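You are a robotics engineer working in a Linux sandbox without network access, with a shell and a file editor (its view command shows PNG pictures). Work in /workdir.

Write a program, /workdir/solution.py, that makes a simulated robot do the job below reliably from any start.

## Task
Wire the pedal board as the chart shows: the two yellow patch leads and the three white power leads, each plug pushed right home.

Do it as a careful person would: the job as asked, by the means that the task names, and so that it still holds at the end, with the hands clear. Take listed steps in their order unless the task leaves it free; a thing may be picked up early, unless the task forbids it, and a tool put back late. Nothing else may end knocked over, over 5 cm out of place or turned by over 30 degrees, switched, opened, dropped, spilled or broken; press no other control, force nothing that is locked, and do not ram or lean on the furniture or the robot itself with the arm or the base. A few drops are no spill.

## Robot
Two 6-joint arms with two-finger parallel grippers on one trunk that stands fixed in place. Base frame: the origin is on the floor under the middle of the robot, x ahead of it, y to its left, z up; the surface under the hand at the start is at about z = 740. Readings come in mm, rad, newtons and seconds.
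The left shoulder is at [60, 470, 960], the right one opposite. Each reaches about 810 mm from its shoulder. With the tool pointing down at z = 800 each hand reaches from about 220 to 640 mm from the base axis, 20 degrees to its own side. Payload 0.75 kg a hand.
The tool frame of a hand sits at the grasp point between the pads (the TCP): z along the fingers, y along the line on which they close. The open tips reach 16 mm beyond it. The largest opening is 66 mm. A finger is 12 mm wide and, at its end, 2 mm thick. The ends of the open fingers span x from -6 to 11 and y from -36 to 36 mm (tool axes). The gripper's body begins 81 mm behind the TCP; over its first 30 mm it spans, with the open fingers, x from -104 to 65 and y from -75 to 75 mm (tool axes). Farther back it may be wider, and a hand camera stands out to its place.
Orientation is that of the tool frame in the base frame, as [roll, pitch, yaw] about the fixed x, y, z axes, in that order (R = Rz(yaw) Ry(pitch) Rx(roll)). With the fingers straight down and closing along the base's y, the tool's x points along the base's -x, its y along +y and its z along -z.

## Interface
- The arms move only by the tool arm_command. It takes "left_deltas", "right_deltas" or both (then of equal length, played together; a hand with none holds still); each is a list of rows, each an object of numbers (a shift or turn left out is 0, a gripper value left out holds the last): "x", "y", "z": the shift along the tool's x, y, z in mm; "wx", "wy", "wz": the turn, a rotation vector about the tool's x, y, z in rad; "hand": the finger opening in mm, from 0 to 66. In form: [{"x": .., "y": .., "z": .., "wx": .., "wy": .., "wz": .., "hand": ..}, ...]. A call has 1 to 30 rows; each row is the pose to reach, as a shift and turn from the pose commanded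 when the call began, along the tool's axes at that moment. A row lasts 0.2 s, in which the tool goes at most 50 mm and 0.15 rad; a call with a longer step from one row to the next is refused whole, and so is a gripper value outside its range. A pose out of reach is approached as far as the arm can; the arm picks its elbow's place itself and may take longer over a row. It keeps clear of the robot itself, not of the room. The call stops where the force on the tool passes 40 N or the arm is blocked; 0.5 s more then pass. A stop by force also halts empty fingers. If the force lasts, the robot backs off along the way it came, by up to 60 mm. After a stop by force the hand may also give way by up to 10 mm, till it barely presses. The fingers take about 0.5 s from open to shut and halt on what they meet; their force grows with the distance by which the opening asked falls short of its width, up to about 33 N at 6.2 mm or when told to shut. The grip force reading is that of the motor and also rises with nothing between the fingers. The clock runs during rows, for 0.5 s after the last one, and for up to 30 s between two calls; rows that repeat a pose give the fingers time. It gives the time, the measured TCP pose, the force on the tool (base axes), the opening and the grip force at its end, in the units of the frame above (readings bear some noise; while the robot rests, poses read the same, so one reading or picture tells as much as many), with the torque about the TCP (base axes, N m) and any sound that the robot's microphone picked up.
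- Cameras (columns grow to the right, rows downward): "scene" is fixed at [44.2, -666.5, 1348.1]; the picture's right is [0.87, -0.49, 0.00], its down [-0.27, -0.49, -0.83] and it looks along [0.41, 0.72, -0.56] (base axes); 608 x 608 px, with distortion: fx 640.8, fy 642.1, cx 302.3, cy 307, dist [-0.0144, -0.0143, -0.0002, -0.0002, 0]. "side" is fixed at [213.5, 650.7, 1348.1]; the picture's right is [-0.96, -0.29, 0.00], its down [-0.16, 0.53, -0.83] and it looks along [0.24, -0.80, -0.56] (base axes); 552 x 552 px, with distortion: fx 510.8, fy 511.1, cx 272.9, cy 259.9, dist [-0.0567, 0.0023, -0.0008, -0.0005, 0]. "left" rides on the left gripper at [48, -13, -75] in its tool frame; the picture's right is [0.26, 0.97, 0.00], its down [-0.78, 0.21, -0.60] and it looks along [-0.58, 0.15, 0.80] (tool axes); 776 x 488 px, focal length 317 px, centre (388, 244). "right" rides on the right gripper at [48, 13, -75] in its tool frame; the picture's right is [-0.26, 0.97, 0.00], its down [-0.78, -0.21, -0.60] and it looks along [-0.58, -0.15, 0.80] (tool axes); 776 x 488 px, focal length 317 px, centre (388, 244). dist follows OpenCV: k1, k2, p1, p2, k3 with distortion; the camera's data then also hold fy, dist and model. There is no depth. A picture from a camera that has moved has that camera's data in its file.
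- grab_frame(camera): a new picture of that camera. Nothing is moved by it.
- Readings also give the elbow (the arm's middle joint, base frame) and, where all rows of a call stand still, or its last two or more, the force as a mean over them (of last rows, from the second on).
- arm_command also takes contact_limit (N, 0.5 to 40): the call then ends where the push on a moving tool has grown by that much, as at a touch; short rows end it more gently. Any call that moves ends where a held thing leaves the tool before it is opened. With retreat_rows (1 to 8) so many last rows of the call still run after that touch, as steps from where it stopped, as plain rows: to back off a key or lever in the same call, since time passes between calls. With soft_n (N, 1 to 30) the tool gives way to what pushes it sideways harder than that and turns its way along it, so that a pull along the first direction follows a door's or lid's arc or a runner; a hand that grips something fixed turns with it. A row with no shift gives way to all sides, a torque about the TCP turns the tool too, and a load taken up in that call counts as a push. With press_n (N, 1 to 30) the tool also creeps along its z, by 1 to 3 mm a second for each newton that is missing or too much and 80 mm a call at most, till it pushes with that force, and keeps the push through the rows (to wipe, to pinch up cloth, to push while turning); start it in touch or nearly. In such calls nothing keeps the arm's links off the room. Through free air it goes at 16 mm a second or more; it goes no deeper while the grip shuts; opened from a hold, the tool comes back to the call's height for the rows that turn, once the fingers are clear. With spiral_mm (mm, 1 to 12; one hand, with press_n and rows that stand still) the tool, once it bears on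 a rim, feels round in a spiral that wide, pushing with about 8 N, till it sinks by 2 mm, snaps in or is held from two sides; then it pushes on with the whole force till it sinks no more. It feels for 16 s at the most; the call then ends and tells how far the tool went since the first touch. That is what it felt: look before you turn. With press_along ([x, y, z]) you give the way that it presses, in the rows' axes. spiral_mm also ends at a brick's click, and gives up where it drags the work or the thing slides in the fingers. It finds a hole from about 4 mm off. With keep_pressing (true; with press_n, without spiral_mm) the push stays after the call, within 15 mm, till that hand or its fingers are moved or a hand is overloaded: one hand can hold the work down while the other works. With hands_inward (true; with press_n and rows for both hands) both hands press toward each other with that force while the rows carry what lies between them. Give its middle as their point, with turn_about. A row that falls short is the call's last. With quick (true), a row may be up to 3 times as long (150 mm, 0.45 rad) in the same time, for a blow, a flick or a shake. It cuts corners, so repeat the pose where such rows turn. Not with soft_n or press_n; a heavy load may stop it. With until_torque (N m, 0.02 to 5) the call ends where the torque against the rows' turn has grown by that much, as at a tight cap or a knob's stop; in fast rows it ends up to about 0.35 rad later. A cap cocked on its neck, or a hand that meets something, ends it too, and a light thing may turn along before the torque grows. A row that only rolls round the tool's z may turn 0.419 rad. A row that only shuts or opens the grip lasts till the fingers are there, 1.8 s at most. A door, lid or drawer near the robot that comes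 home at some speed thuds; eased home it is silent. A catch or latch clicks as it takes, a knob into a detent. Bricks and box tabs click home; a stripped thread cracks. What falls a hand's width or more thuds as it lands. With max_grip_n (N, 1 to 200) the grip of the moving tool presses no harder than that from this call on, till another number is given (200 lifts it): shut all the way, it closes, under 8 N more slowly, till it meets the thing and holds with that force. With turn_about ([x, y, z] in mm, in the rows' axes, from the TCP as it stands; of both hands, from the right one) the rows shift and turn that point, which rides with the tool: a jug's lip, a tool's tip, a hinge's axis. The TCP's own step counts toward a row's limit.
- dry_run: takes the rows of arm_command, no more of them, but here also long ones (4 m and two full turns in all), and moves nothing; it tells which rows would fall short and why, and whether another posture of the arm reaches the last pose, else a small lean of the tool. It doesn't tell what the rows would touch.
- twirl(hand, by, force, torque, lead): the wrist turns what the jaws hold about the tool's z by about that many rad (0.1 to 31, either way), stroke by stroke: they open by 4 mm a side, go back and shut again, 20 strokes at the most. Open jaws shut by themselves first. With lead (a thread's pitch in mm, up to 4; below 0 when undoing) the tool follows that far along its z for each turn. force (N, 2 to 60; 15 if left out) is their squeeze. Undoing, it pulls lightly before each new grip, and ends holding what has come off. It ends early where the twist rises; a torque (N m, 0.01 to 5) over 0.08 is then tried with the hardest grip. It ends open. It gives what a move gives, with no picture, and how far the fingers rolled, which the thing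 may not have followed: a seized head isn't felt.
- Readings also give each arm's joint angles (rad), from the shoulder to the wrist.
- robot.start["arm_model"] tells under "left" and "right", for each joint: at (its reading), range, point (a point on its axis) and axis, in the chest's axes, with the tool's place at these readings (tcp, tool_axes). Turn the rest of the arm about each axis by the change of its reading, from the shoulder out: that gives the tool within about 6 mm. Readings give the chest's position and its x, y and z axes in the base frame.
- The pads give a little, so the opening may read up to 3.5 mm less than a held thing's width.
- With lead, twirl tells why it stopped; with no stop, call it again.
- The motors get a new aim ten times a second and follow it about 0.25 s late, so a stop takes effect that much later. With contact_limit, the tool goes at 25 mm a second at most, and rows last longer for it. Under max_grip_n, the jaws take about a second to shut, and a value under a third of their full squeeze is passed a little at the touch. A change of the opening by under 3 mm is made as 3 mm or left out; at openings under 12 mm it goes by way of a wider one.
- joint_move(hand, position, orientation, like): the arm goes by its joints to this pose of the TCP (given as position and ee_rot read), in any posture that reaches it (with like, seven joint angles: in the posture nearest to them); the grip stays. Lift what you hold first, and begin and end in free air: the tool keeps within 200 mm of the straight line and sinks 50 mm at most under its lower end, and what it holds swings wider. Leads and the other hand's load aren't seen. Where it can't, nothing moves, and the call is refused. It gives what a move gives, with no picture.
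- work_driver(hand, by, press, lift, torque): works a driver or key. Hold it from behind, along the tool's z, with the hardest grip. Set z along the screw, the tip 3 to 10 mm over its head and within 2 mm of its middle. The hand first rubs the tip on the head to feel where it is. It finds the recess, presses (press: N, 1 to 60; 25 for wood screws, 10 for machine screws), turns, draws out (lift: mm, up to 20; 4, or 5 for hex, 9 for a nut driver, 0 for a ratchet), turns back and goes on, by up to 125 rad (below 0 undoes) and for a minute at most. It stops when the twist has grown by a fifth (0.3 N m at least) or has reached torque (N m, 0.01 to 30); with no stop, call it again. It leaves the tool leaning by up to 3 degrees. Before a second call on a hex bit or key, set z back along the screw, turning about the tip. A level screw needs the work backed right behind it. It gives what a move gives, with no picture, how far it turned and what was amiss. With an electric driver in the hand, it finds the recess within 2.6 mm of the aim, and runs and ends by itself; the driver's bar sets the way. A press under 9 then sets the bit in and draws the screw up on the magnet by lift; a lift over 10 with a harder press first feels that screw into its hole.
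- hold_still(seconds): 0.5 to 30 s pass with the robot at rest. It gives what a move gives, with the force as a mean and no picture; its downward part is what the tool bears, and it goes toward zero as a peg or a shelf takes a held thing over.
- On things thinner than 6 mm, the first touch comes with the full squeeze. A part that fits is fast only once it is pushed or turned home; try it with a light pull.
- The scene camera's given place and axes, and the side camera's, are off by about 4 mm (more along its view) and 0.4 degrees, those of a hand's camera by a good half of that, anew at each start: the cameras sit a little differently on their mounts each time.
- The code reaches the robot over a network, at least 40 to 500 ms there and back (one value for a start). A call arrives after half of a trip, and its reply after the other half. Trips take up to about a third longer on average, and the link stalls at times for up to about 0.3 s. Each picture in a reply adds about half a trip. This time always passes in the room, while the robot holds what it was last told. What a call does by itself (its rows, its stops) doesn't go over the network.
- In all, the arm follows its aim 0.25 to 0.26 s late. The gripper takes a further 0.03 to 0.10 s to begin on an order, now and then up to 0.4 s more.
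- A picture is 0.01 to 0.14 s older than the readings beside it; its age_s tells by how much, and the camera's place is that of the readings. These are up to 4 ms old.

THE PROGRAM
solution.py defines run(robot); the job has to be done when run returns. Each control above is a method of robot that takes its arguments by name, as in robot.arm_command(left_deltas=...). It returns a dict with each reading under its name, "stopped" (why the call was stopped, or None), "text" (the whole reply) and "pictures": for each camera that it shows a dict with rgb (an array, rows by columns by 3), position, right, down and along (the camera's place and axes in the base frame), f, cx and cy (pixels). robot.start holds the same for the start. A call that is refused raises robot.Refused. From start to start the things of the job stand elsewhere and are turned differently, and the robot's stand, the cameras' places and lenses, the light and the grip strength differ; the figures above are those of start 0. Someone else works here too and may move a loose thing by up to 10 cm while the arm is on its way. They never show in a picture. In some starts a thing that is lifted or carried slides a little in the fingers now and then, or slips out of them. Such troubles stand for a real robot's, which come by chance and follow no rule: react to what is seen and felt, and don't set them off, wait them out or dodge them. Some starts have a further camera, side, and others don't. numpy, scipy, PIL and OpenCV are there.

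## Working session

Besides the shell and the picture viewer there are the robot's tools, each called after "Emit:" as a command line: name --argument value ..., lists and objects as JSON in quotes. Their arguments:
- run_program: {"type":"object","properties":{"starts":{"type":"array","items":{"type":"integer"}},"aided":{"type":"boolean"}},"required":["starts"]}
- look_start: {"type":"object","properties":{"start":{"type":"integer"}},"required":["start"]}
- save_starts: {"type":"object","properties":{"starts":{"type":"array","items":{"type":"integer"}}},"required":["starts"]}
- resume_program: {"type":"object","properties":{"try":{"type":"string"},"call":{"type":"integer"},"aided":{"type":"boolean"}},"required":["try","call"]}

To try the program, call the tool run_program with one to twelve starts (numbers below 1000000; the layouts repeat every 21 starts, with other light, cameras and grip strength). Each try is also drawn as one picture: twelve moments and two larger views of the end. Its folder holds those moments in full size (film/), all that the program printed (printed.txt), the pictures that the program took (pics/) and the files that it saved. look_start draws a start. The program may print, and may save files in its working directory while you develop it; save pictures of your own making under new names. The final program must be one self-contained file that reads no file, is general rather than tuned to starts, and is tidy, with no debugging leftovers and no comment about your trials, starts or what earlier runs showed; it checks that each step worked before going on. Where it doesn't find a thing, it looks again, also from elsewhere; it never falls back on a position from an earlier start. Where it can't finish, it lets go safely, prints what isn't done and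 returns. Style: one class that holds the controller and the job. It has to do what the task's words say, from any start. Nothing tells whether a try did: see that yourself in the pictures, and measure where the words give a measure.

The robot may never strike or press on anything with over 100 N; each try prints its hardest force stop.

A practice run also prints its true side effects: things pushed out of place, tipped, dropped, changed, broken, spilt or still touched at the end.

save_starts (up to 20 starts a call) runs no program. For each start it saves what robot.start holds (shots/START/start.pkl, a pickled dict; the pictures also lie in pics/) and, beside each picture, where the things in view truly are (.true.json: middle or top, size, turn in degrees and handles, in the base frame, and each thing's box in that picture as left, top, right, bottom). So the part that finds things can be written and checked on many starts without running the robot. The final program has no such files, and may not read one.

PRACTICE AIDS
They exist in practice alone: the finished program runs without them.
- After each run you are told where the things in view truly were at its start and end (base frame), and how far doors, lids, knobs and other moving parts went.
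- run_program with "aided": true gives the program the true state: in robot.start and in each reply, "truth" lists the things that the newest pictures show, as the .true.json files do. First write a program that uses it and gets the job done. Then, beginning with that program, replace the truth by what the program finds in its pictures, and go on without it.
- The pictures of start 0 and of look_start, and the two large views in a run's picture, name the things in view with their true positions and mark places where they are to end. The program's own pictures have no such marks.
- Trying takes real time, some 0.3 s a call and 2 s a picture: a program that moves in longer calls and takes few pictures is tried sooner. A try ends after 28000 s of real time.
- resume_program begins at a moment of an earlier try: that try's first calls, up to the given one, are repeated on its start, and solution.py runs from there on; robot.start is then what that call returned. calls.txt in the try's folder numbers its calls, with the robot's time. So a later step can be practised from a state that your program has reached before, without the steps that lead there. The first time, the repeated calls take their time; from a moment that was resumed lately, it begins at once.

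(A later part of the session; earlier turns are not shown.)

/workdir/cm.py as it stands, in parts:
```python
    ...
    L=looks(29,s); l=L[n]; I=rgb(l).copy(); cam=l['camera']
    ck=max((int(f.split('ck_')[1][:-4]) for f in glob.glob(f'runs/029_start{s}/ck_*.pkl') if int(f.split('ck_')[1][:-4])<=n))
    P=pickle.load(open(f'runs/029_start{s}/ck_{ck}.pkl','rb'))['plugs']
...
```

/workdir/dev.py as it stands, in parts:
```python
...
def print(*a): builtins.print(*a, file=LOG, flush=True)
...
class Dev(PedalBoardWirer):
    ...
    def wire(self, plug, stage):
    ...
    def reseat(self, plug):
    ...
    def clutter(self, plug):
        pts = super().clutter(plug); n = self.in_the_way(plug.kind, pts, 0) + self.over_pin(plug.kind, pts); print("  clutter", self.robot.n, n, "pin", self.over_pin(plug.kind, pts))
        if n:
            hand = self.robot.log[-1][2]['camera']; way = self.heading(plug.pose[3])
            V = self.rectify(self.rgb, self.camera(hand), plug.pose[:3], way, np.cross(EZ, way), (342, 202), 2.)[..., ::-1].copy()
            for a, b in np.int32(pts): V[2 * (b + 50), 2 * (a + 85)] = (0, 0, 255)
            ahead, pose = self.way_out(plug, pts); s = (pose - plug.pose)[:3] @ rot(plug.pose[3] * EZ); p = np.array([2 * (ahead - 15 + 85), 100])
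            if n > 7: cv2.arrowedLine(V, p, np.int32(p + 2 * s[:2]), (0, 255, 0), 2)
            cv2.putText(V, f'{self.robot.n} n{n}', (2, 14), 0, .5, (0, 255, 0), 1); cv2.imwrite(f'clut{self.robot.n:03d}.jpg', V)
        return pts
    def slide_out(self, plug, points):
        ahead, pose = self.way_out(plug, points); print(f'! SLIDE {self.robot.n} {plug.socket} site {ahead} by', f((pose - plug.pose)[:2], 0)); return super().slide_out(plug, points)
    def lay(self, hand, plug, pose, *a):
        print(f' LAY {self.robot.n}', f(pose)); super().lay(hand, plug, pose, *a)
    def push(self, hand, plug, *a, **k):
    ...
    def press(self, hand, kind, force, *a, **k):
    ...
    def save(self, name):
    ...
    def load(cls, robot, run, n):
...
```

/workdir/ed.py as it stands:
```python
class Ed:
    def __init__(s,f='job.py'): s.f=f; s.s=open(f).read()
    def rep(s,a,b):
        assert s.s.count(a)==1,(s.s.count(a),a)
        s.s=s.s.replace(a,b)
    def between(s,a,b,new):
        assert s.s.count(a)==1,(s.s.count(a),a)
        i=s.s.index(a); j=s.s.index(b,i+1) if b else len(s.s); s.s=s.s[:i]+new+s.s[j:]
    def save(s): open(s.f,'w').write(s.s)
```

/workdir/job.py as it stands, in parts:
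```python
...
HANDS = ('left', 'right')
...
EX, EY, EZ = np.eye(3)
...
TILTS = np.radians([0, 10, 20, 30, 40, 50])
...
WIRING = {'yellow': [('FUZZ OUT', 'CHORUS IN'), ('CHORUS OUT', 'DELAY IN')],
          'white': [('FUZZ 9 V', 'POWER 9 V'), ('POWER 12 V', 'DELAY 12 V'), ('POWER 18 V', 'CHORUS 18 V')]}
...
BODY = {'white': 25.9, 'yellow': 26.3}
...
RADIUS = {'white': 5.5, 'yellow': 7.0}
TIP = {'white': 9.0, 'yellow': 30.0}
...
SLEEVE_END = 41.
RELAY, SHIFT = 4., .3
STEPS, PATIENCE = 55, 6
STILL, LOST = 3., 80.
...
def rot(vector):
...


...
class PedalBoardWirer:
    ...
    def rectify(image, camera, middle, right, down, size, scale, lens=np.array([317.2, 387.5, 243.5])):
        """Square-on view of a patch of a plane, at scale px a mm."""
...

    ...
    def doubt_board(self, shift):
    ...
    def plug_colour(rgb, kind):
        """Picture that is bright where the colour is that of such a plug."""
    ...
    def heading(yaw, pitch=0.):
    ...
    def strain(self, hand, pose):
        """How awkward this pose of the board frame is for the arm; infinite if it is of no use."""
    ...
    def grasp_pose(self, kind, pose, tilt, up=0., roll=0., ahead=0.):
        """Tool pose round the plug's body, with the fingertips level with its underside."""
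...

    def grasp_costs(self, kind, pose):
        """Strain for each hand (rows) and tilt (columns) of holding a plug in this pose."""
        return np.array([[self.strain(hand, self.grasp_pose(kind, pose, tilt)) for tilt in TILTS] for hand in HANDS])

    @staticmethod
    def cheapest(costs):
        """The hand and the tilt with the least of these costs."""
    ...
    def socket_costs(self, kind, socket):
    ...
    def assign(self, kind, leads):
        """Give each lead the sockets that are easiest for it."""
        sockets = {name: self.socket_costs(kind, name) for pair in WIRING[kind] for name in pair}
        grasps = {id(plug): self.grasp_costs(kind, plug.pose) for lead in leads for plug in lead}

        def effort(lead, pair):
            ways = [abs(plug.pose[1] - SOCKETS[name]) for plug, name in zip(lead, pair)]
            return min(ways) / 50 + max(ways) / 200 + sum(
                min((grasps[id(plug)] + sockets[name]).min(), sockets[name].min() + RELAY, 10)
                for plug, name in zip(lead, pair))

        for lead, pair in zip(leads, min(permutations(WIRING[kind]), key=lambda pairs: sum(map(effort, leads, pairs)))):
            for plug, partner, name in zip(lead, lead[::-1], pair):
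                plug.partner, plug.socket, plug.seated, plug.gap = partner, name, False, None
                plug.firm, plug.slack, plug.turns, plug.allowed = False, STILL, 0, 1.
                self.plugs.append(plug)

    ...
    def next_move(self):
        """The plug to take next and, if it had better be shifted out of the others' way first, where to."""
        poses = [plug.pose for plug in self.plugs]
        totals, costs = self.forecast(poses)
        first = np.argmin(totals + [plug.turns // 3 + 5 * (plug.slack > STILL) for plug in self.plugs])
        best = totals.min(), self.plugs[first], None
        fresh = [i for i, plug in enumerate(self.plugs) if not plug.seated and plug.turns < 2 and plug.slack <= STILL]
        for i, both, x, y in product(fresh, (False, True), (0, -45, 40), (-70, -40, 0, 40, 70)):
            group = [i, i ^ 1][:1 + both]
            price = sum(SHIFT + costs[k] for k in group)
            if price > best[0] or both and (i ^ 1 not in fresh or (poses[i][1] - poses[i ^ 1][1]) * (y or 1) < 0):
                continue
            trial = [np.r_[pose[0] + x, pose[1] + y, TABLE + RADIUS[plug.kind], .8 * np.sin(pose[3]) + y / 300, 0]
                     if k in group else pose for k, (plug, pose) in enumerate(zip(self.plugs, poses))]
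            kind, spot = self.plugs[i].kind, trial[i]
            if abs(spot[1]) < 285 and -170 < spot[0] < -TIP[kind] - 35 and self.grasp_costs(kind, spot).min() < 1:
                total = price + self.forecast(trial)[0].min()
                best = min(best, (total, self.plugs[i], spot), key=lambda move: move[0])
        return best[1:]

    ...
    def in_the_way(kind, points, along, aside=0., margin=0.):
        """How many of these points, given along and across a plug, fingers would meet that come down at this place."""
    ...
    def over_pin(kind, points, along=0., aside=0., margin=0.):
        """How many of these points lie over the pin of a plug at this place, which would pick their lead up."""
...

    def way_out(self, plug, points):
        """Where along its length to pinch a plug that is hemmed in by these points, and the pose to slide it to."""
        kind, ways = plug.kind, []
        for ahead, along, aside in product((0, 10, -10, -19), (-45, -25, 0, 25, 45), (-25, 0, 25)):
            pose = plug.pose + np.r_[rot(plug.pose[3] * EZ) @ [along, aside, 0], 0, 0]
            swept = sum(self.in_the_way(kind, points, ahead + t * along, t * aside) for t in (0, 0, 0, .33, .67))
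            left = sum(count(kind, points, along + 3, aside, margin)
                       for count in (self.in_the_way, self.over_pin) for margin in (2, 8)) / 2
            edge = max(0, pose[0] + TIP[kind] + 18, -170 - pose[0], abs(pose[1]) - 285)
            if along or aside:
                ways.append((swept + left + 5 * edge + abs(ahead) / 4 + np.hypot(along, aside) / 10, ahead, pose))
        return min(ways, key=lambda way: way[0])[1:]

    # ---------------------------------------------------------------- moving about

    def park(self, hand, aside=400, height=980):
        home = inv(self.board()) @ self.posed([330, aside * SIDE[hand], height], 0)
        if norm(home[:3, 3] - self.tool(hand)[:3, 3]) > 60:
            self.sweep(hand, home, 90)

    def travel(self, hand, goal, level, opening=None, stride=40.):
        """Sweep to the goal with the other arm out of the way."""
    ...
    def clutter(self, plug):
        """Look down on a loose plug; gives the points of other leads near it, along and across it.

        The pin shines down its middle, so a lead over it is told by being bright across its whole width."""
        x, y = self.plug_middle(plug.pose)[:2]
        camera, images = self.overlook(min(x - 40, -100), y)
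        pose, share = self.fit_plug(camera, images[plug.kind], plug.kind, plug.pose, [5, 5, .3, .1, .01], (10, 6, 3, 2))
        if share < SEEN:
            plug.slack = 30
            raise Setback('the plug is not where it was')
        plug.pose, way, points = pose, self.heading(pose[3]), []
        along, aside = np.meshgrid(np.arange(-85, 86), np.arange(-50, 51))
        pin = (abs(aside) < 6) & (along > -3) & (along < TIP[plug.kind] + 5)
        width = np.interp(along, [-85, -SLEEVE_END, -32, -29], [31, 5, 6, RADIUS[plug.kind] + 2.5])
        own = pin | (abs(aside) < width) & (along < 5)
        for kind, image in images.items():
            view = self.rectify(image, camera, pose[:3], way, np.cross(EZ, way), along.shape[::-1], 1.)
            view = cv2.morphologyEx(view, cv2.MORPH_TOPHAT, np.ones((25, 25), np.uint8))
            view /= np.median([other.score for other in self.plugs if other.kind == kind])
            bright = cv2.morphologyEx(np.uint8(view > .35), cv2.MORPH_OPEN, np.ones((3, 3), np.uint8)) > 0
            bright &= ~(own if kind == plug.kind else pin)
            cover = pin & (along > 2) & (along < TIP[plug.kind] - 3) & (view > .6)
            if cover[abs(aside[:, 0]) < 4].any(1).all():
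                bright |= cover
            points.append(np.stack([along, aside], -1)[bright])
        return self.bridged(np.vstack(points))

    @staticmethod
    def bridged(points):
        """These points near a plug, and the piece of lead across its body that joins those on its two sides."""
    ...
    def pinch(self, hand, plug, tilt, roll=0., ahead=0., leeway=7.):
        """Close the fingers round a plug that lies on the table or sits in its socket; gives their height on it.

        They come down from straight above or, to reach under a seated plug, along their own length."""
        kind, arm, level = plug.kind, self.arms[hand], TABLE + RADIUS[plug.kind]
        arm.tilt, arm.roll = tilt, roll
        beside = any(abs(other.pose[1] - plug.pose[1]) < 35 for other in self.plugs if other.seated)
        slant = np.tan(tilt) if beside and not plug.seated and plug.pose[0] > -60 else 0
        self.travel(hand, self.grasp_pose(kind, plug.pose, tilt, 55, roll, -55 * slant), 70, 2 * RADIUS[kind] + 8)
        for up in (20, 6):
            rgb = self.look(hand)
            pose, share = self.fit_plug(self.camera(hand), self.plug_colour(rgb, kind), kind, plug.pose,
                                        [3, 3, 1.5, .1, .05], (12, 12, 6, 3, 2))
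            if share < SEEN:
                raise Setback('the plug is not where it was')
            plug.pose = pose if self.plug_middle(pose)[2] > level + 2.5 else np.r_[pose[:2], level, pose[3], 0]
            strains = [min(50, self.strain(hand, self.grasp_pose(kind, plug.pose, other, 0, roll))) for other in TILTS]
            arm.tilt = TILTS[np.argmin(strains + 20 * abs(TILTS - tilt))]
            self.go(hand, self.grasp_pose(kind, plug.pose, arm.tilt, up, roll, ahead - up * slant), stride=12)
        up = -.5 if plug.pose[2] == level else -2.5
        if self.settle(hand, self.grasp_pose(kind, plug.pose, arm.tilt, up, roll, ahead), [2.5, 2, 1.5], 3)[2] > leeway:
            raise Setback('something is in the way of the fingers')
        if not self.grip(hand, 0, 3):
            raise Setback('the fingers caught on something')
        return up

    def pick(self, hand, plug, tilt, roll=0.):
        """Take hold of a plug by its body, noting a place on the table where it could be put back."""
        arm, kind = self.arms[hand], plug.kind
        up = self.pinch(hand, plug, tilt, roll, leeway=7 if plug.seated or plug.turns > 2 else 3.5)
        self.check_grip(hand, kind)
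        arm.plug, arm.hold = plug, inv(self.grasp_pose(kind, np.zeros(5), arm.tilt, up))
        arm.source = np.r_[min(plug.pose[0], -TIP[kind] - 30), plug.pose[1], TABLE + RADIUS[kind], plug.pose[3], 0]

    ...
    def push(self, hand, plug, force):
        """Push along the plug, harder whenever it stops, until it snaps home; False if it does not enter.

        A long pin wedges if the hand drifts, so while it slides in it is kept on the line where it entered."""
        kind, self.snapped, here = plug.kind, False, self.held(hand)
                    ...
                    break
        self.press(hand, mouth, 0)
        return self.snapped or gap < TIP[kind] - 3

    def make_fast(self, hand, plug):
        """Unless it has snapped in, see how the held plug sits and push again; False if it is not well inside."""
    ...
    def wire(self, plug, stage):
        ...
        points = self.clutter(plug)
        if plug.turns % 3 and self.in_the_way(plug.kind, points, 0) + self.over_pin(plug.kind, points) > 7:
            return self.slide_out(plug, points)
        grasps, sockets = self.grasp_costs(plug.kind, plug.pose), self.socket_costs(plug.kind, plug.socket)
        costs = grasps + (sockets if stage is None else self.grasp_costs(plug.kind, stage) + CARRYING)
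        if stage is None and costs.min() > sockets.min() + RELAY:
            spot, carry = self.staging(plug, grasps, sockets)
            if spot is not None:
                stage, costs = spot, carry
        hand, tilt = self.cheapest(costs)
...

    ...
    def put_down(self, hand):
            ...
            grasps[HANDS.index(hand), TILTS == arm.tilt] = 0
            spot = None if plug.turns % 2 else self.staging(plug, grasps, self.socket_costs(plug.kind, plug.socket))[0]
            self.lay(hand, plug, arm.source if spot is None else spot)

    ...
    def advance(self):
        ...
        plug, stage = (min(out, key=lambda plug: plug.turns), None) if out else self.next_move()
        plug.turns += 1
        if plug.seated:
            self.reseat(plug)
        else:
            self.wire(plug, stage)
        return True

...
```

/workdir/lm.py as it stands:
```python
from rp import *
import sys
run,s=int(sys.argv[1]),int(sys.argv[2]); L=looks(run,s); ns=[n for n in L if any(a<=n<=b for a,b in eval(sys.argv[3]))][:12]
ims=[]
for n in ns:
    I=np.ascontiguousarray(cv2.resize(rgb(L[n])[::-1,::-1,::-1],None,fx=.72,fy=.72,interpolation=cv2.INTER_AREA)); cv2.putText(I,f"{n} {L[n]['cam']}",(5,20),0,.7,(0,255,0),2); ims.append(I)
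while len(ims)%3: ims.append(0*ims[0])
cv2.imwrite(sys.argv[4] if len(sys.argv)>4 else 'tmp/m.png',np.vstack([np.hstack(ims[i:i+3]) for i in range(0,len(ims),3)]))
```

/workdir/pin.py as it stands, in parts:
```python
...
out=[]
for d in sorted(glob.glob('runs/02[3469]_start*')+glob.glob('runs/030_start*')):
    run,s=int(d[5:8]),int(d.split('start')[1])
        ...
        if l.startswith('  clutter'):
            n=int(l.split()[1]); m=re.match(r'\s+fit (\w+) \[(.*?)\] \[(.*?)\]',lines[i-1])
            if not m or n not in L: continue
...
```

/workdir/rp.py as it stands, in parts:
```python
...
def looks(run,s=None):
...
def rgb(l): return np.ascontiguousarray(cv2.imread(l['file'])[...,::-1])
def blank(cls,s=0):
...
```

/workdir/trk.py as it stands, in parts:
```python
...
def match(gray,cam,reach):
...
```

View /workdir/tmp/m.png

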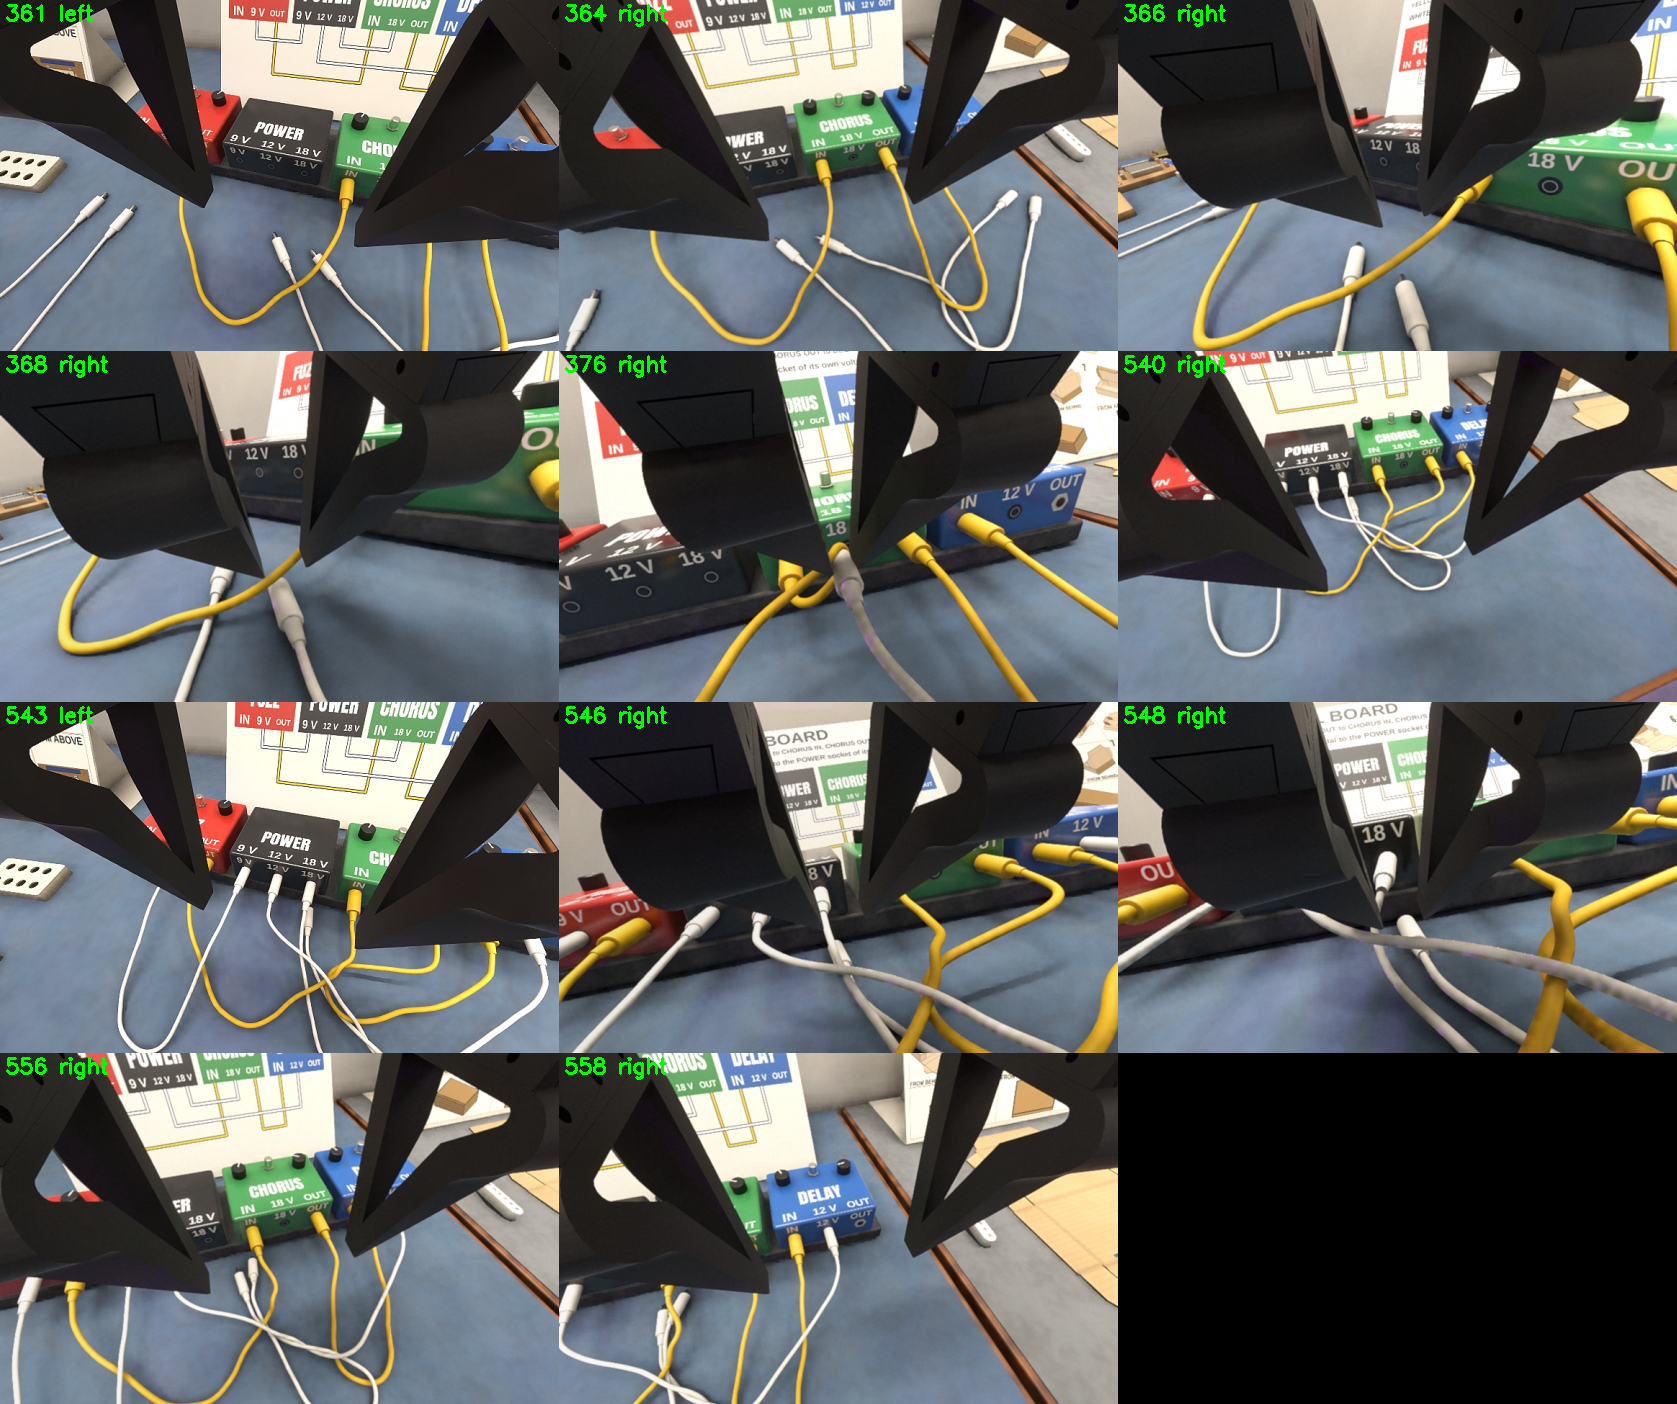

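```bash
cd /workdir && grep -B7 "^! SETBACK" runs/032_start211/log.txt | cut -c1-150 | head -30; grep "SLIDE\|clutter.* [1-9][0-9]* pin" runs/032_start221/log.txt runs/032_start224/log.txt | cut -c1-120; python3 - <<'E'
import cv2,glob,numpy as np
fs=sorted(glob.glob('runs/032_start221/clut*.jpg')+glob.glob('runs/032_start224/clut*.jpg')+glob.glob('runs/032_start248/clut*.jpg')+glob.glob('runs/032_start203/clut*.jpg')+glob.glob('runs/032_start245/clut*.jpg')+glob.glob('runs/032_start227/clut*.jpg')[:3])
T=[]
for f in fs:
    I=cv2.imread(f); cv2.putText(I,f[14:17],(290,14),0,.5,(0,255,255),1); T.append(I)
while len(T)%5: T.append(0*T[0])
cv2.imwrite('tmp/m.png',np.vstack([np.hstack(T[i:i+5]) for i in range(0,len(T),5)]))
E
```

```text
    look 100 left m=16 tcp [-116.3 119.0 139.2] corr [-0.9 2.1 -0.3] [-0 -5 -2] board [-28.6 -60.4 -1.9] 96.8
     fit yellow [-62.8 110.9 -39.1] [334.0 0.0] 0.98
  clutter 100 0 pin 0
 PICK 100 left tilt 40 at [-63 111 334]
    look 102 left m=0 tcp [-80.9 117.5 26.9] corr [0.0 0.0 0.0] [0 0 0] board [-28.6 -60.4 -1.9] 96.8
     fit yellow [-62.8 110.9 -39.1] [334.0 0.0] 0.0
   picked 55.3 pitch 0 tilt 40 102 [-80.9 117.5 26.9]  F [0.1 -0.1 1.5] w 22.0 0.0
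! SETBACK 102 ['wire', 'wire', 'pick', 'pick', 'pinch']
--
    look 108 left m=17 tcp [-114.5 118.4 139.6] corr [0.6 1.2 0.4] [-1 -3 -3] board [-26.0 -62.8 -2.0] 90.7
     fit yellow [-63.1 111.0 -39.1] [333.8 -0.1] 0.98
  clutter 108 0 pin 0
 PICK 108 left tilt 40 at [-63 111 334]
    look 110 left m=0 tcp [-78.8 118.7 26.4] corr [0.0 0.0 0.0] [0 0 0] board [-26.0 -62.8 -2.0] 90.7
     fit yellow [-63.1 111.0 -39.1] [333.8 -0.1] 0.0
   picked 54.9 pitch -0 tilt 40 110 [-78.8 118.7 26.4]  F [0.1 -0.8 1.1] w 21.8 0.0
! SETBACK 110 ['wire', 'wire', 'pick', 'pick', 'pinch']
--
    look 118 left m=17 tcp [-115.2 118.3 138.0] corr [0.0 0.8 -0.1] [-1 -2 -1] board [-23.7 -64.8 -2.0] 85.6
     fit yellow [-63.1 110.9 -39.1] [333.5 0.0] 0.98
  clutter 118 0 pin 0
 PICK 118 left tilt 40 at [-63 111 334]
    look 120 left m=0 tcp [-79.2 117.0 26.6] corr [0.0 0.0 0.0] [0 0 0] board [-23.7 -64.8 -2.0] 85.6
     fit yellow [-63.1 110.9 -39.1] [333.5 0.0] 0.0
   picked 55.1 pitch 0 tilt 40 120 [-79.2 117.0 26.6]  F [-0.5 -1.2 2.0] w 21.5 0.0
! SETBACK 120 ['wire', 'wire', 'pick', 'pick', 'pinch']
runs/032_start221/log.txt:  clutter 124 2 pin 0
runs/032_start221/log.txt:  clutter 160 29 pin 0
runs/032_start221/log.txt:! SLIDE 160 CHORUS IN site 10 by [4 -25]
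runs/032_start221/log.txt:  clutter 176 29 pin 0
runs/032_start221/log.txt:! SLIDE 176 FUZZ OUT site 10 by [4 -25]
runs/032_start221/log.txt:  clutter 192 26 pin 0
runs/032_start221/log.txt:! SLIDE 192 FUZZ OUT site 10 by [-1 25]
runs/032_start221/log.txt:  clutter 208 26 pin 0
runs/032_start224/log.txt:  clutter 127 48 pin 44
runs/032_start224/log.txt:! SLIDE 127 CHORUS IN site -10 by [-8 34]
runs/032_start224/log.txt:  clutter 143 36 pin 0
runs/032_start224/log.txt:! SLIDE 143 CHORUS IN site -19 by [-24 8]
runs/032_start224/log.txt:  clutter 159 39 pin 0
runs/032_start224/log.txt:  clutter 399 6 pin 0
```

View /workdir/tmp/m.png

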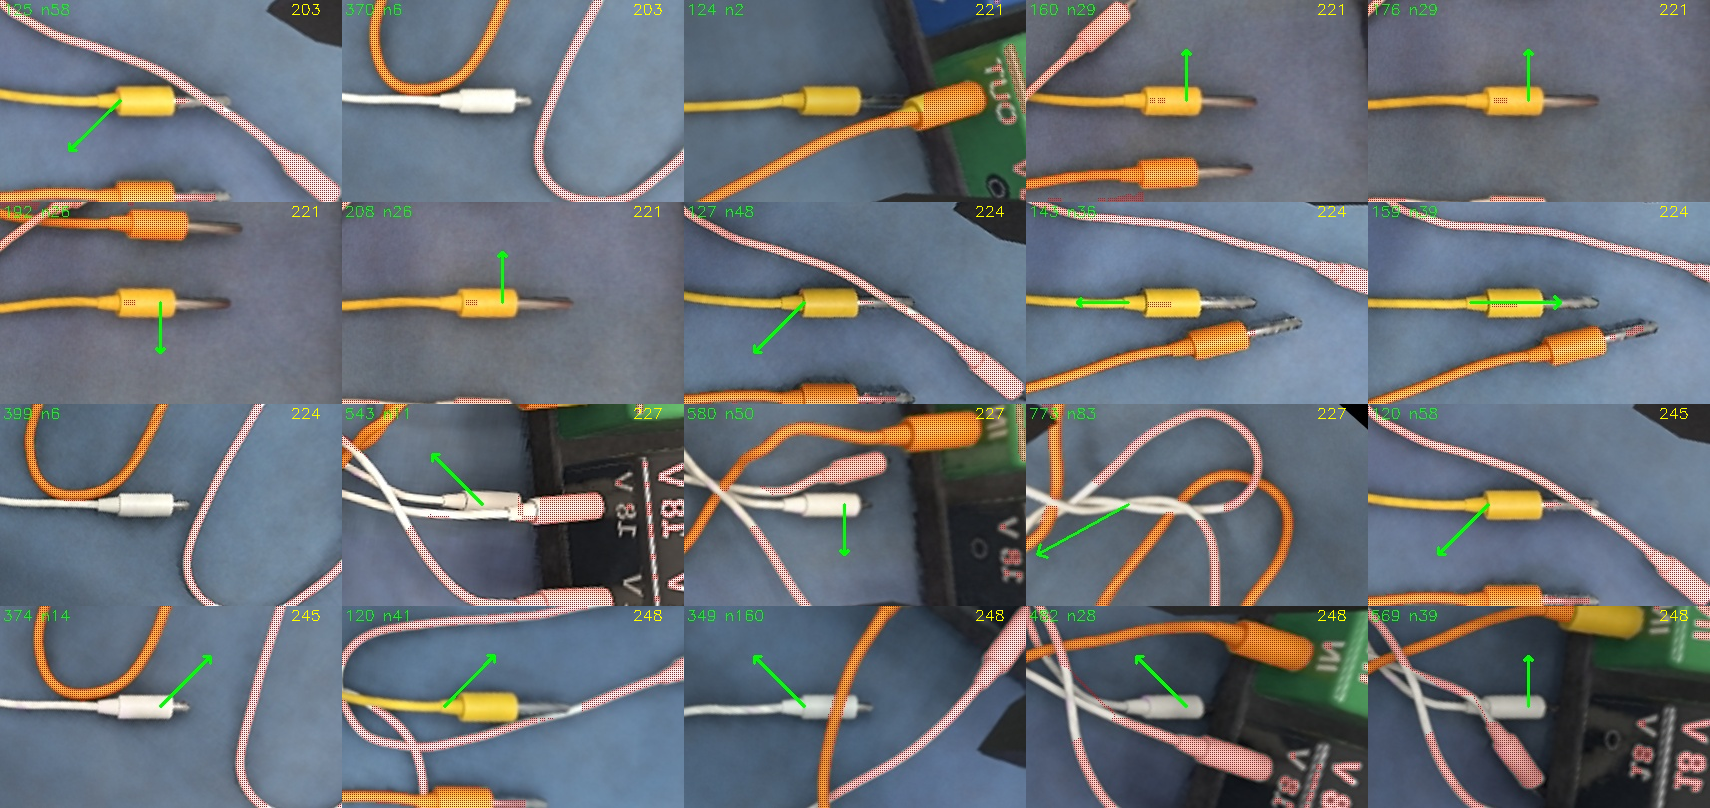

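```bash
cd /workdir && python3 lm.py 32 211 "[(98,135)]"; awk '/^WIRE 98/,/^WIRE 13[0-9]/' runs/032_start211/log.txt | grep "look\|PICK\|WIRE" | cut -c1-150 | head -30; grep -n "^WIRE" runs/032_start211/log.txt | head -8
```

```text
WIRE 98 FUZZ OUT 155.0 real 574
    look 100 left m=16 tcp [-116.3 119.0 139.2] corr [-0.9 2.1 -0.3] [-0 -5 -2] board [-28.6 -60.4 -1.9] 96.8
 PICK 100 left tilt 40 at [-63 111 334]
    look 102 left m=0 tcp [-80.9 117.5 26.9] corr [0.0 0.0 0.0] [0 0 0] board [-28.6 -60.4 -1.9] 96.8
    look 106 left m=10 tcp [-133.3 220.0 141.3] corr [-2.1 0.0 0.3] [-3 -2 -3] board [-26.7 -62.1 -2.3] 92.4
WIRE 106 FUZZ OUT 155.0 real 620
    look 108 left m=17 tcp [-114.5 118.4 139.6] corr [0.6 1.2 0.4] [-1 -3 -3] board [-26.0 -62.8 -2.0] 90.7
 PICK 108 left tilt 40 at [-63 111 334]
    look 110 left m=0 tcp [-78.8 118.7 26.4] corr [0.0 0.0 0.0] [0 0 0] board [-26.0 -62.8 -2.0] 90.7
    look 114 left m=10 tcp [-141.9 216.7 141.7] corr [-1.2 -0.4 0.2] [-3 1 -1] board [-25.2 -63.5 -2.2] 88.9
    look 116 left m=17 tcp [-122.7 111.5 141.1] corr [1.1 1.0 0.1] [-1 -3 -1] board [-24.6 -63.9 -2.0] 87.4
WIRE 116 FUZZ OUT 155.0 real 669
    look 118 left m=17 tcp [-115.2 118.3 138.0] corr [0.0 0.8 -0.1] [-1 -2 -1] board [-23.7 -64.8 -2.0] 85.6
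 PICK 118 left tilt 40 at [-63 111 334]
    look 120 left m=0 tcp [-79.2 117.0 26.6] corr [0.0 0.0 0.0] [0 0 0] board [-23.7 -64.8 -2.0] 85.6
    look 124 left m=10 tcp [-139.6 207.7 142.0] corr [-0.8 -0.3 0.0] [-2 3 1] board [-23.6 -64.9 -2.0] 85.3
    look 126 left m=14 tcp [-105.8 111.6 140.6] corr [0.7 0.9 0.7] [-1 -2 -1] board [-22.9 -65.4 -1.8] 83.6
WIRE 126 CHORUS IN -25.0 real 736
    look 129 left m=17 tcp [-136.9 76.5 139.7] corr [0.5 0.4 -0.3] [-1 -1 -0] board [-22.7 -65.6 -1.9] 83.1
 PICK 129 left tilt 40 at [-85 68 333]
    look 131 left m=2 tcp [-96.1 77.4 27.1] corr [5.5 0.9 1.9] [5 -9 15] board [-22.2 -66.0 -1.7] 81.8
    look 133 left m=4 tcp [-101.5 75.5 -9.3] corr [2.1 0.7 -0.0] [0 1 7] board [-23.3 -65.0 -1.6] 84.4
    look 140 left m=6 tcp [-61.0 -22.0 39.8] corr [1.0 0.2 1.1] [1 -3 -5] board [-24.2 -64.2 -2.0] 86.4
    look 142 left m=2 tcp [-55.6 -20.9 8.5] corr [0.2 0.4 0.1] [0 -0 1] board [-24.0 -64.5 -2.3] 86.1
    look 159 left m=10 tcp [-148.2 222.2 139.8] corr [-1.8 -0.6 -0.9] [-1 6 -2] board [-24.0 -64.3 -2.1] 85.8
    look 161 left m=14 tcp [-118.6 107.1 140.5] corr [0.0 -0.0 0.2] [-1 -0 2] board [-23.8 -64.4 -2.1] 85.4
    look 164 right m=18 tcp [-170.2 -23.9 139.0] corr [0.4 -0.3 0.7] [2 -1 -4] board [-23.7 -64.3 -1.8] 85.6
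WIRE 164 FUZZ OUT 155.0 real 973
    look 167 left m=14 tcp [-111.3 110.5 139.6] corr [-0.1 -0.0 0.2] [-0 -1 -1] board [-23.7 -64.4 -1.7] 85.4
 PICK 167 left tilt 40 at [-63 119 41]
27:WIRE 14 CHORUS 18 V -65.0 real 125 SHIFT
42:WIRE 30 DELAY IN -155.0 real 221
76:WIRE 65 CHORUS OUT -105.0 real 416
108:WIRE 98 FUZZ OUT 155.0 real 574
122:WIRE 106 FUZZ OUT 155.0 real 620
138:WIRE 116 FUZZ OUT 155.0 real 669
154:WIRE 126 CHORUS IN -25.0 real 736
188:WIRE 164 FUZZ OUT 155.0 real 973
```

View /workdir/tmp/m.png

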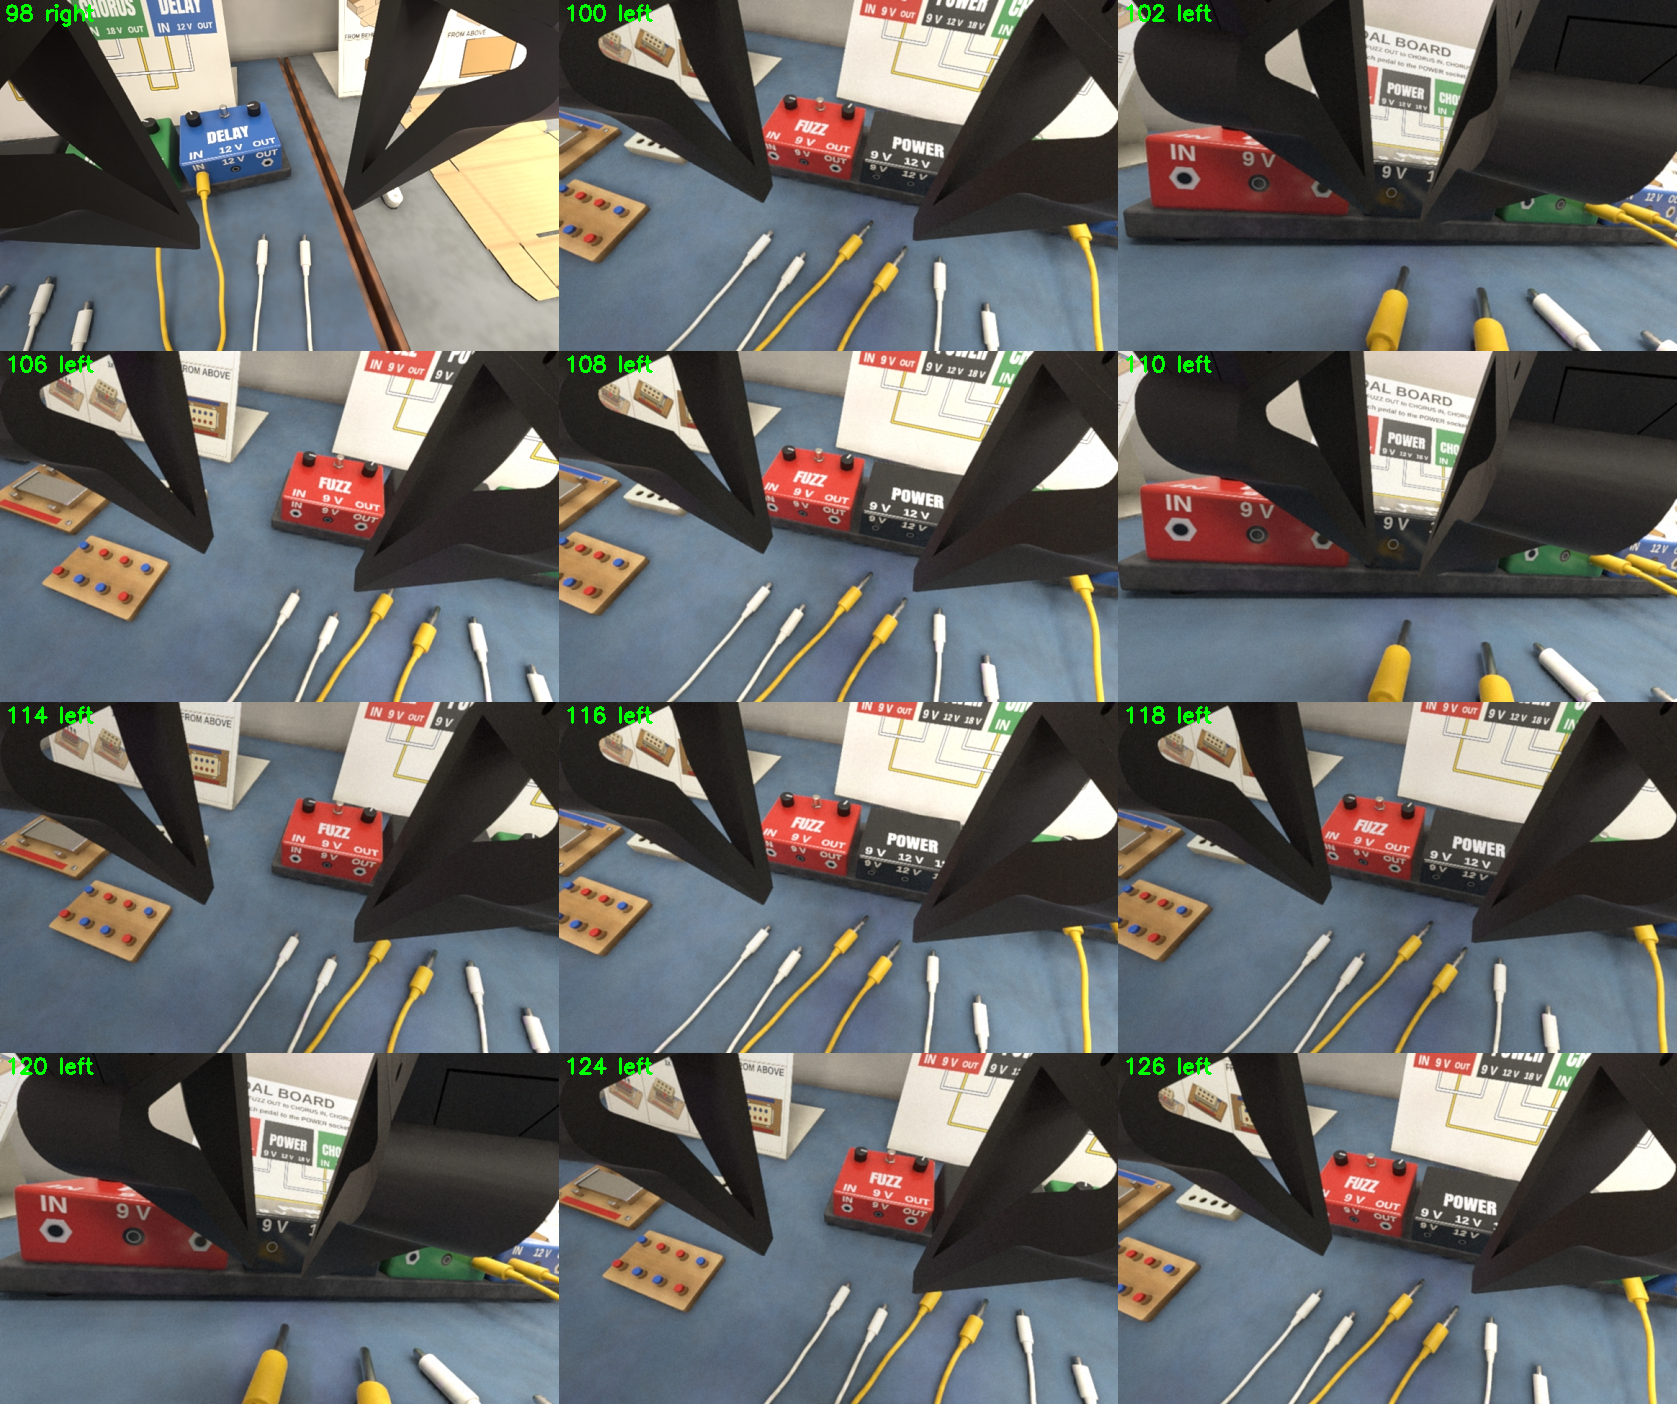

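```bash
cd /workdir && python3 - <<'E'
from ed import Ed
e=Ed('job.py')
e.rep('''    def grasp_costs(self, kind, pose):
        """Strain for each hand (rows) and tilt (columns) of holding a plug in this pose."""
        return np.array([[self.strain(hand, self.grasp_pose(kind, pose, tilt)) for tilt in TILTS] for hand in HANDS])
''','''    def grasp_costs(self, kind, pose, ahead=0.):
        """Strain for each hand (rows) and tilt (columns) of holding a plug in this pose."""
        poses = [self.grasp_pose(kind, pose, tilt, ahead=ahead) for tilt in TILTS]
        return np.array([[self.strain(hand, grasp) for grasp in poses] for hand in HANDS])
''')
e.rep('''                plug.firm, plug.slack, plug.turns, plug.allowed = False, STILL, 0, 1.
''','''                plug.firm, plug.slack, plug.allowed = False, STILL, 1.
                plug.turns = plug.fails = plug.slides = 0
''')
e.rep("[plug.turns // 3 + 5 * (plug.slack","[plug.fails // 3 + 5 * (plug.slack")
e.between('''    def way_out(self, plug, points):
''','''    # ---------------------------------------------------------------- moving about''','''    def overhung(self, plug):
        """Whether a loose plug lies close under the seated ones."""
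        beside = any(abs(other.pose[1] - plug.pose[1]) < 35 for other in self.plugs if other.seated)
        return beside and not plug.seated and plug.pose[0] > -60

    def way_out(self, plug, points):
        """Where along its length to pinch a plug that is hemmed in, the pose to slide it to and the strains.

        From under a seated plug it goes straight back; if it is itself out of reach, it is drawn by its cable."""
        kind, ways = plug.kind, []
        for ahead, along, aside in product(SITES, (-45, -25, 0, 25, 45), (-25, 0, 25)):
            if along < 0 or (along or aside) and ahead > -SLEEVE_END / 2:
                pose = plug.pose + np.r_[rot(plug.pose[3] * EZ) @ [along, aside, 0], 0, 0]
                strains = self.grasp_costs(kind, plug.pose, ahead) + self.grasp_costs(kind, pose, ahead) + TILTS
                swept = sum(self.in_the_way(kind, points, ahead + t * along, t * aside) for t in (0, 0, 0, .33, .67))
                left = sum(count(kind, points, along + 3, aside, margin)
                           for count in (self.in_the_way, self.over_pin) for margin in (2, 8)) / 2
                edge = max(0, pose[0] + TIP[kind] + 18, -170 - pose[0], abs(pose[1]) - 285)
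                sideways = abs(pose[1] - plug.pose[1]) * self.overhung(plug)
                effort = SITES[ahead] + np.hypot(along, aside) / 10 + strains.min()
                ways.append((swept + left + 5 * edge + 20 * sideways + effort, ahead, pose, strains))
        return min(ways, key=lambda way: way[0])[1:]

''')
e.rep('''RELAY, SHIFT = 4., .3
''','''SITES = {0: 0, 10: 2.5, -10: 2.5, -19: 5, -38: 2000}  # places along a plug to pinch it at, and their cost
RELAY, SHIFT = 4., .3
''')
e.rep('''        pin = (abs(aside) < 6) & (along > -3) & (along < TIP[plug.kind] + 5)
''','''        pin = (abs(aside) < 6) & (along > -3) & (along < TIP[plug.kind] + 5)
        shiny = pin | (abs(aside) < RADIUS[plug.kind] - 2) & (along > -BODY[plug.kind]) & (along < 0)
''')
e.rep("bright &= ~(own if kind == plug.kind else pin)","bright &= ~(own if kind == plug.kind else shiny)")
e.rep('''        return self.bridged(np.vstack(points))
''','''        overhead = [(x, other.pose[1]) for other in self.plugs if other.seated for x in np.arange(-50, 0, .3)]
        overhead = (np.reshape(overhead, (-1, 2)) - pose[:2]) @ rot(pose[3] * EZ)[:2, :2]
        return np.r_[self.bridged(np.vstack(points)), overhead]
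''')
e.rep('''        beside = any(abs(other.pose[1] - plug.pose[1]) < 35 for other in self.plugs if other.seated)
        slant = np.tan(tilt) if beside and not plug.seated and plug.pose[0] > -60 else 0
        self.travel(hand, self.grasp_pose(kind, plug.pose, tilt, 55, roll, -55 * slant), 70, 2 * RADIUS[kind] + 8)
''','''        slant = np.tan(tilt) * self.overhung(plug)
        above = self.grasp_pose(kind, plug.pose, tilt, 55, roll, min(ahead, 0) - 55 * slant)
        self.travel(hand, above, 70, 2 * RADIUS[kind] + 8)
''')
e.rep('''            strains = [min(50, self.strain(hand, self.grasp_pose(kind, plug.pose, other, 0, roll))) for other in TILTS]
''','''            strains = [min(50, self.strain(hand, self.grasp_pose(kind, plug.pose, t, 0, roll, ahead))) for t in TILTS]
''')
e.rep("plug.seated or plug.turns > 2 else 3.5","plug.seated or plug.fails > 2 else 3.5")
e.rep('''        ahead, pose = self.way_out(plug, points)
        hand, tilt = self.cheapest(self.grasp_costs(plug.kind, plug.pose) + self.grasp_costs(plug.kind, pose) + TILTS)
''','''        plug.slides += 1
        ahead, pose, strains = self.way_out(plug, points)
        hand, tilt = self.cheapest(strains)
''')
e.rep('''        self.press(hand, mouth, 0)
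''','''        self.press(hand, mouth, 0)
        if force > 20:
            self.doubt_board(4)
''')
e.rep('''        if plug.turns % 3 and self.in_the_way(plug.kind, points, 0) + self.over_pin(plug.kind, points) > 7:
            return self.slide_out(plug, points)
        grasps, sockets = self.grasp_costs(plug.kind, plug.pose), self.socket_costs(plug.kind, plug.socket)
''','''        grasps, sockets = self.grasp_costs(plug.kind, plug.pose), self.socket_costs(plug.kind, plug.socket)
        hemmed = self.in_the_way(plug.kind, points, 0) + self.over_pin(plug.kind, points) > 7
        if hemmed and plug.slides < 3 or np.isinf(grasps.min()):
            return self.slide_out(plug, points)
        plug.slides = 0
''')
e.rep("spot = None if plug.turns % 2 else","spot = None if plug.fails % 2 else")
e.rep('''        plug.turns += 1
        if plug.seated:
            self.reseat(plug)
        else:
            self.wire(plug, stage)
''','''        plug.turns, plug.fails = plug.turns + 1, plug.fails + 1
        if plug.seated:
            self.reseat(plug)
        else:
            self.wire(plug, stage)
        plug.fails -= 1
''')
e.save()
e=Ed('dev.py')
e.s=e.s.replace("ahead, pose = self.way_out(plug, pts)","ahead, pose, _ = self.way_out(plug, pts)").replace("ahead, pose = self.way_out(plug, points)","ahead, pose, _ = self.way_out(plug, points)").replace("for a, b in np.int32(pts): V[","for a, b in np.int32(pts[(abs(pts) < [85, 50]).all(1)]): V[")
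e.save()
E
awk 'length > 120 {print FILENAME": "FNR": "length}' job.py
sed -i 's/runs\/030_start\*/runs\/03[02]_start*/' pin.py
cat > pin6.py <<'E'
from rp import *
from job import *
import re,time
j=blank(PedalBoardWirer); T=[]; tt=0
for d in sorted(glob.glob('runs/029_start*')+glob.glob('runs/03[02]_start*')):
    run,s=int(d[5:8]),int(d.split('start')[1]); L=looks(run,s)
    lines=open(d+'/log.txt').read().split('\n'); cks=sorted(int(f.split('ck_')[1][:-4]) for f in glob.glob(d+'/ck_*.pkl'))
    for i,l in enumerate(lines):
        if not l.startswith('  clutter'): continue
        n,old=map(int,l.split()[1:3]); m=re.match(r'\s+fit (\w+) \[(.*?)\] \[(.*?)\]',lines[i-1])
        if not m or n not in L or n>780: continue
        pose=np.r_[[float(v) for v in m[2].split()],np.radians([float(v) for v in m[3].split()])]; k=m[1]
        ck=pickle.load(open(f'{d}/ck_{max(c for c in cks if c<=n)}.pkl','rb')); j.plugs=ck['plugs']; j.state=ck['state']
        I=rgb(L[n]); cam=L[n]['camera']
        j.overlook=lambda *a:(cam,{k:j.plug_colour(I,k) for k in WIRING}); j.fit_plug=lambda *a:(pose,1)
        plug=SimpleNamespace(kind=k,pose=pose,seated=False); p=j.clutter(plug)
        a,b=j.in_the_way(k,p,0),j.over_pin(k,p); inf=np.isinf(j.grasp_costs(k,pose).min())
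        if old<=7 and a+b<=7 and not inf: continue
        way=j.heading(pose[3]); ex=np.cross(way,EZ)
        V=j.rectify(I,cam,pose[:3]-10*way,ex,-way,(170,230),1.4)[...,::-1].copy()
        t=time.time(); ahead,to,st=j.way_out(plug,p); tt=max(tt,time.time()-t); v=(to-pose)[:3]; q=np.array([85,115-1.4*(ahead-5)])
        if a+b>7 or inf: cv2.arrowedLine(V,np.int32(q),np.int32(q+1.4*np.array([v@ex,-v@way])),(0,0,255),2)
        cv2.putText(V,f"{run} {s} {n}"+' U'*j.overhung(plug)+' INF'*int(inf),(2,12),0,.45,(0,255,0),1); cv2.putText(V,f"{old}>{a}+{b} st{st.min():.1f}",(2,224),0,.45,(0,255,0),1)
        T.append(V)
print(len(T),tt)
while len(T)%10: T.append(0*T[0])
cv2.imwrite('tmp/m.png',np.vstack([np.hstack(T[i:i+10]) for i in range(0,len(T),10)]))
E
python3 pin6.py
```

```text
Traceback (most recent call last):
  File "/workdir/pin6.py", line 23, in <module>
    cv2.putText(V,f"{run} {s} {n}"+' U'*j.overhung(plug)+' INF'*int(inf),(2,12),0,.45,(0,255,0),1); cv2.putText(V,f"{old}>{a}+{b} st{st.min():.1f}",(2,224),0,.45,(0,255,0),1)
                                   ~~~~^~~~~~~~~~~~~~~~~
TypeError: can't multiply sequence by non-int of type 'numpy.bool'
```

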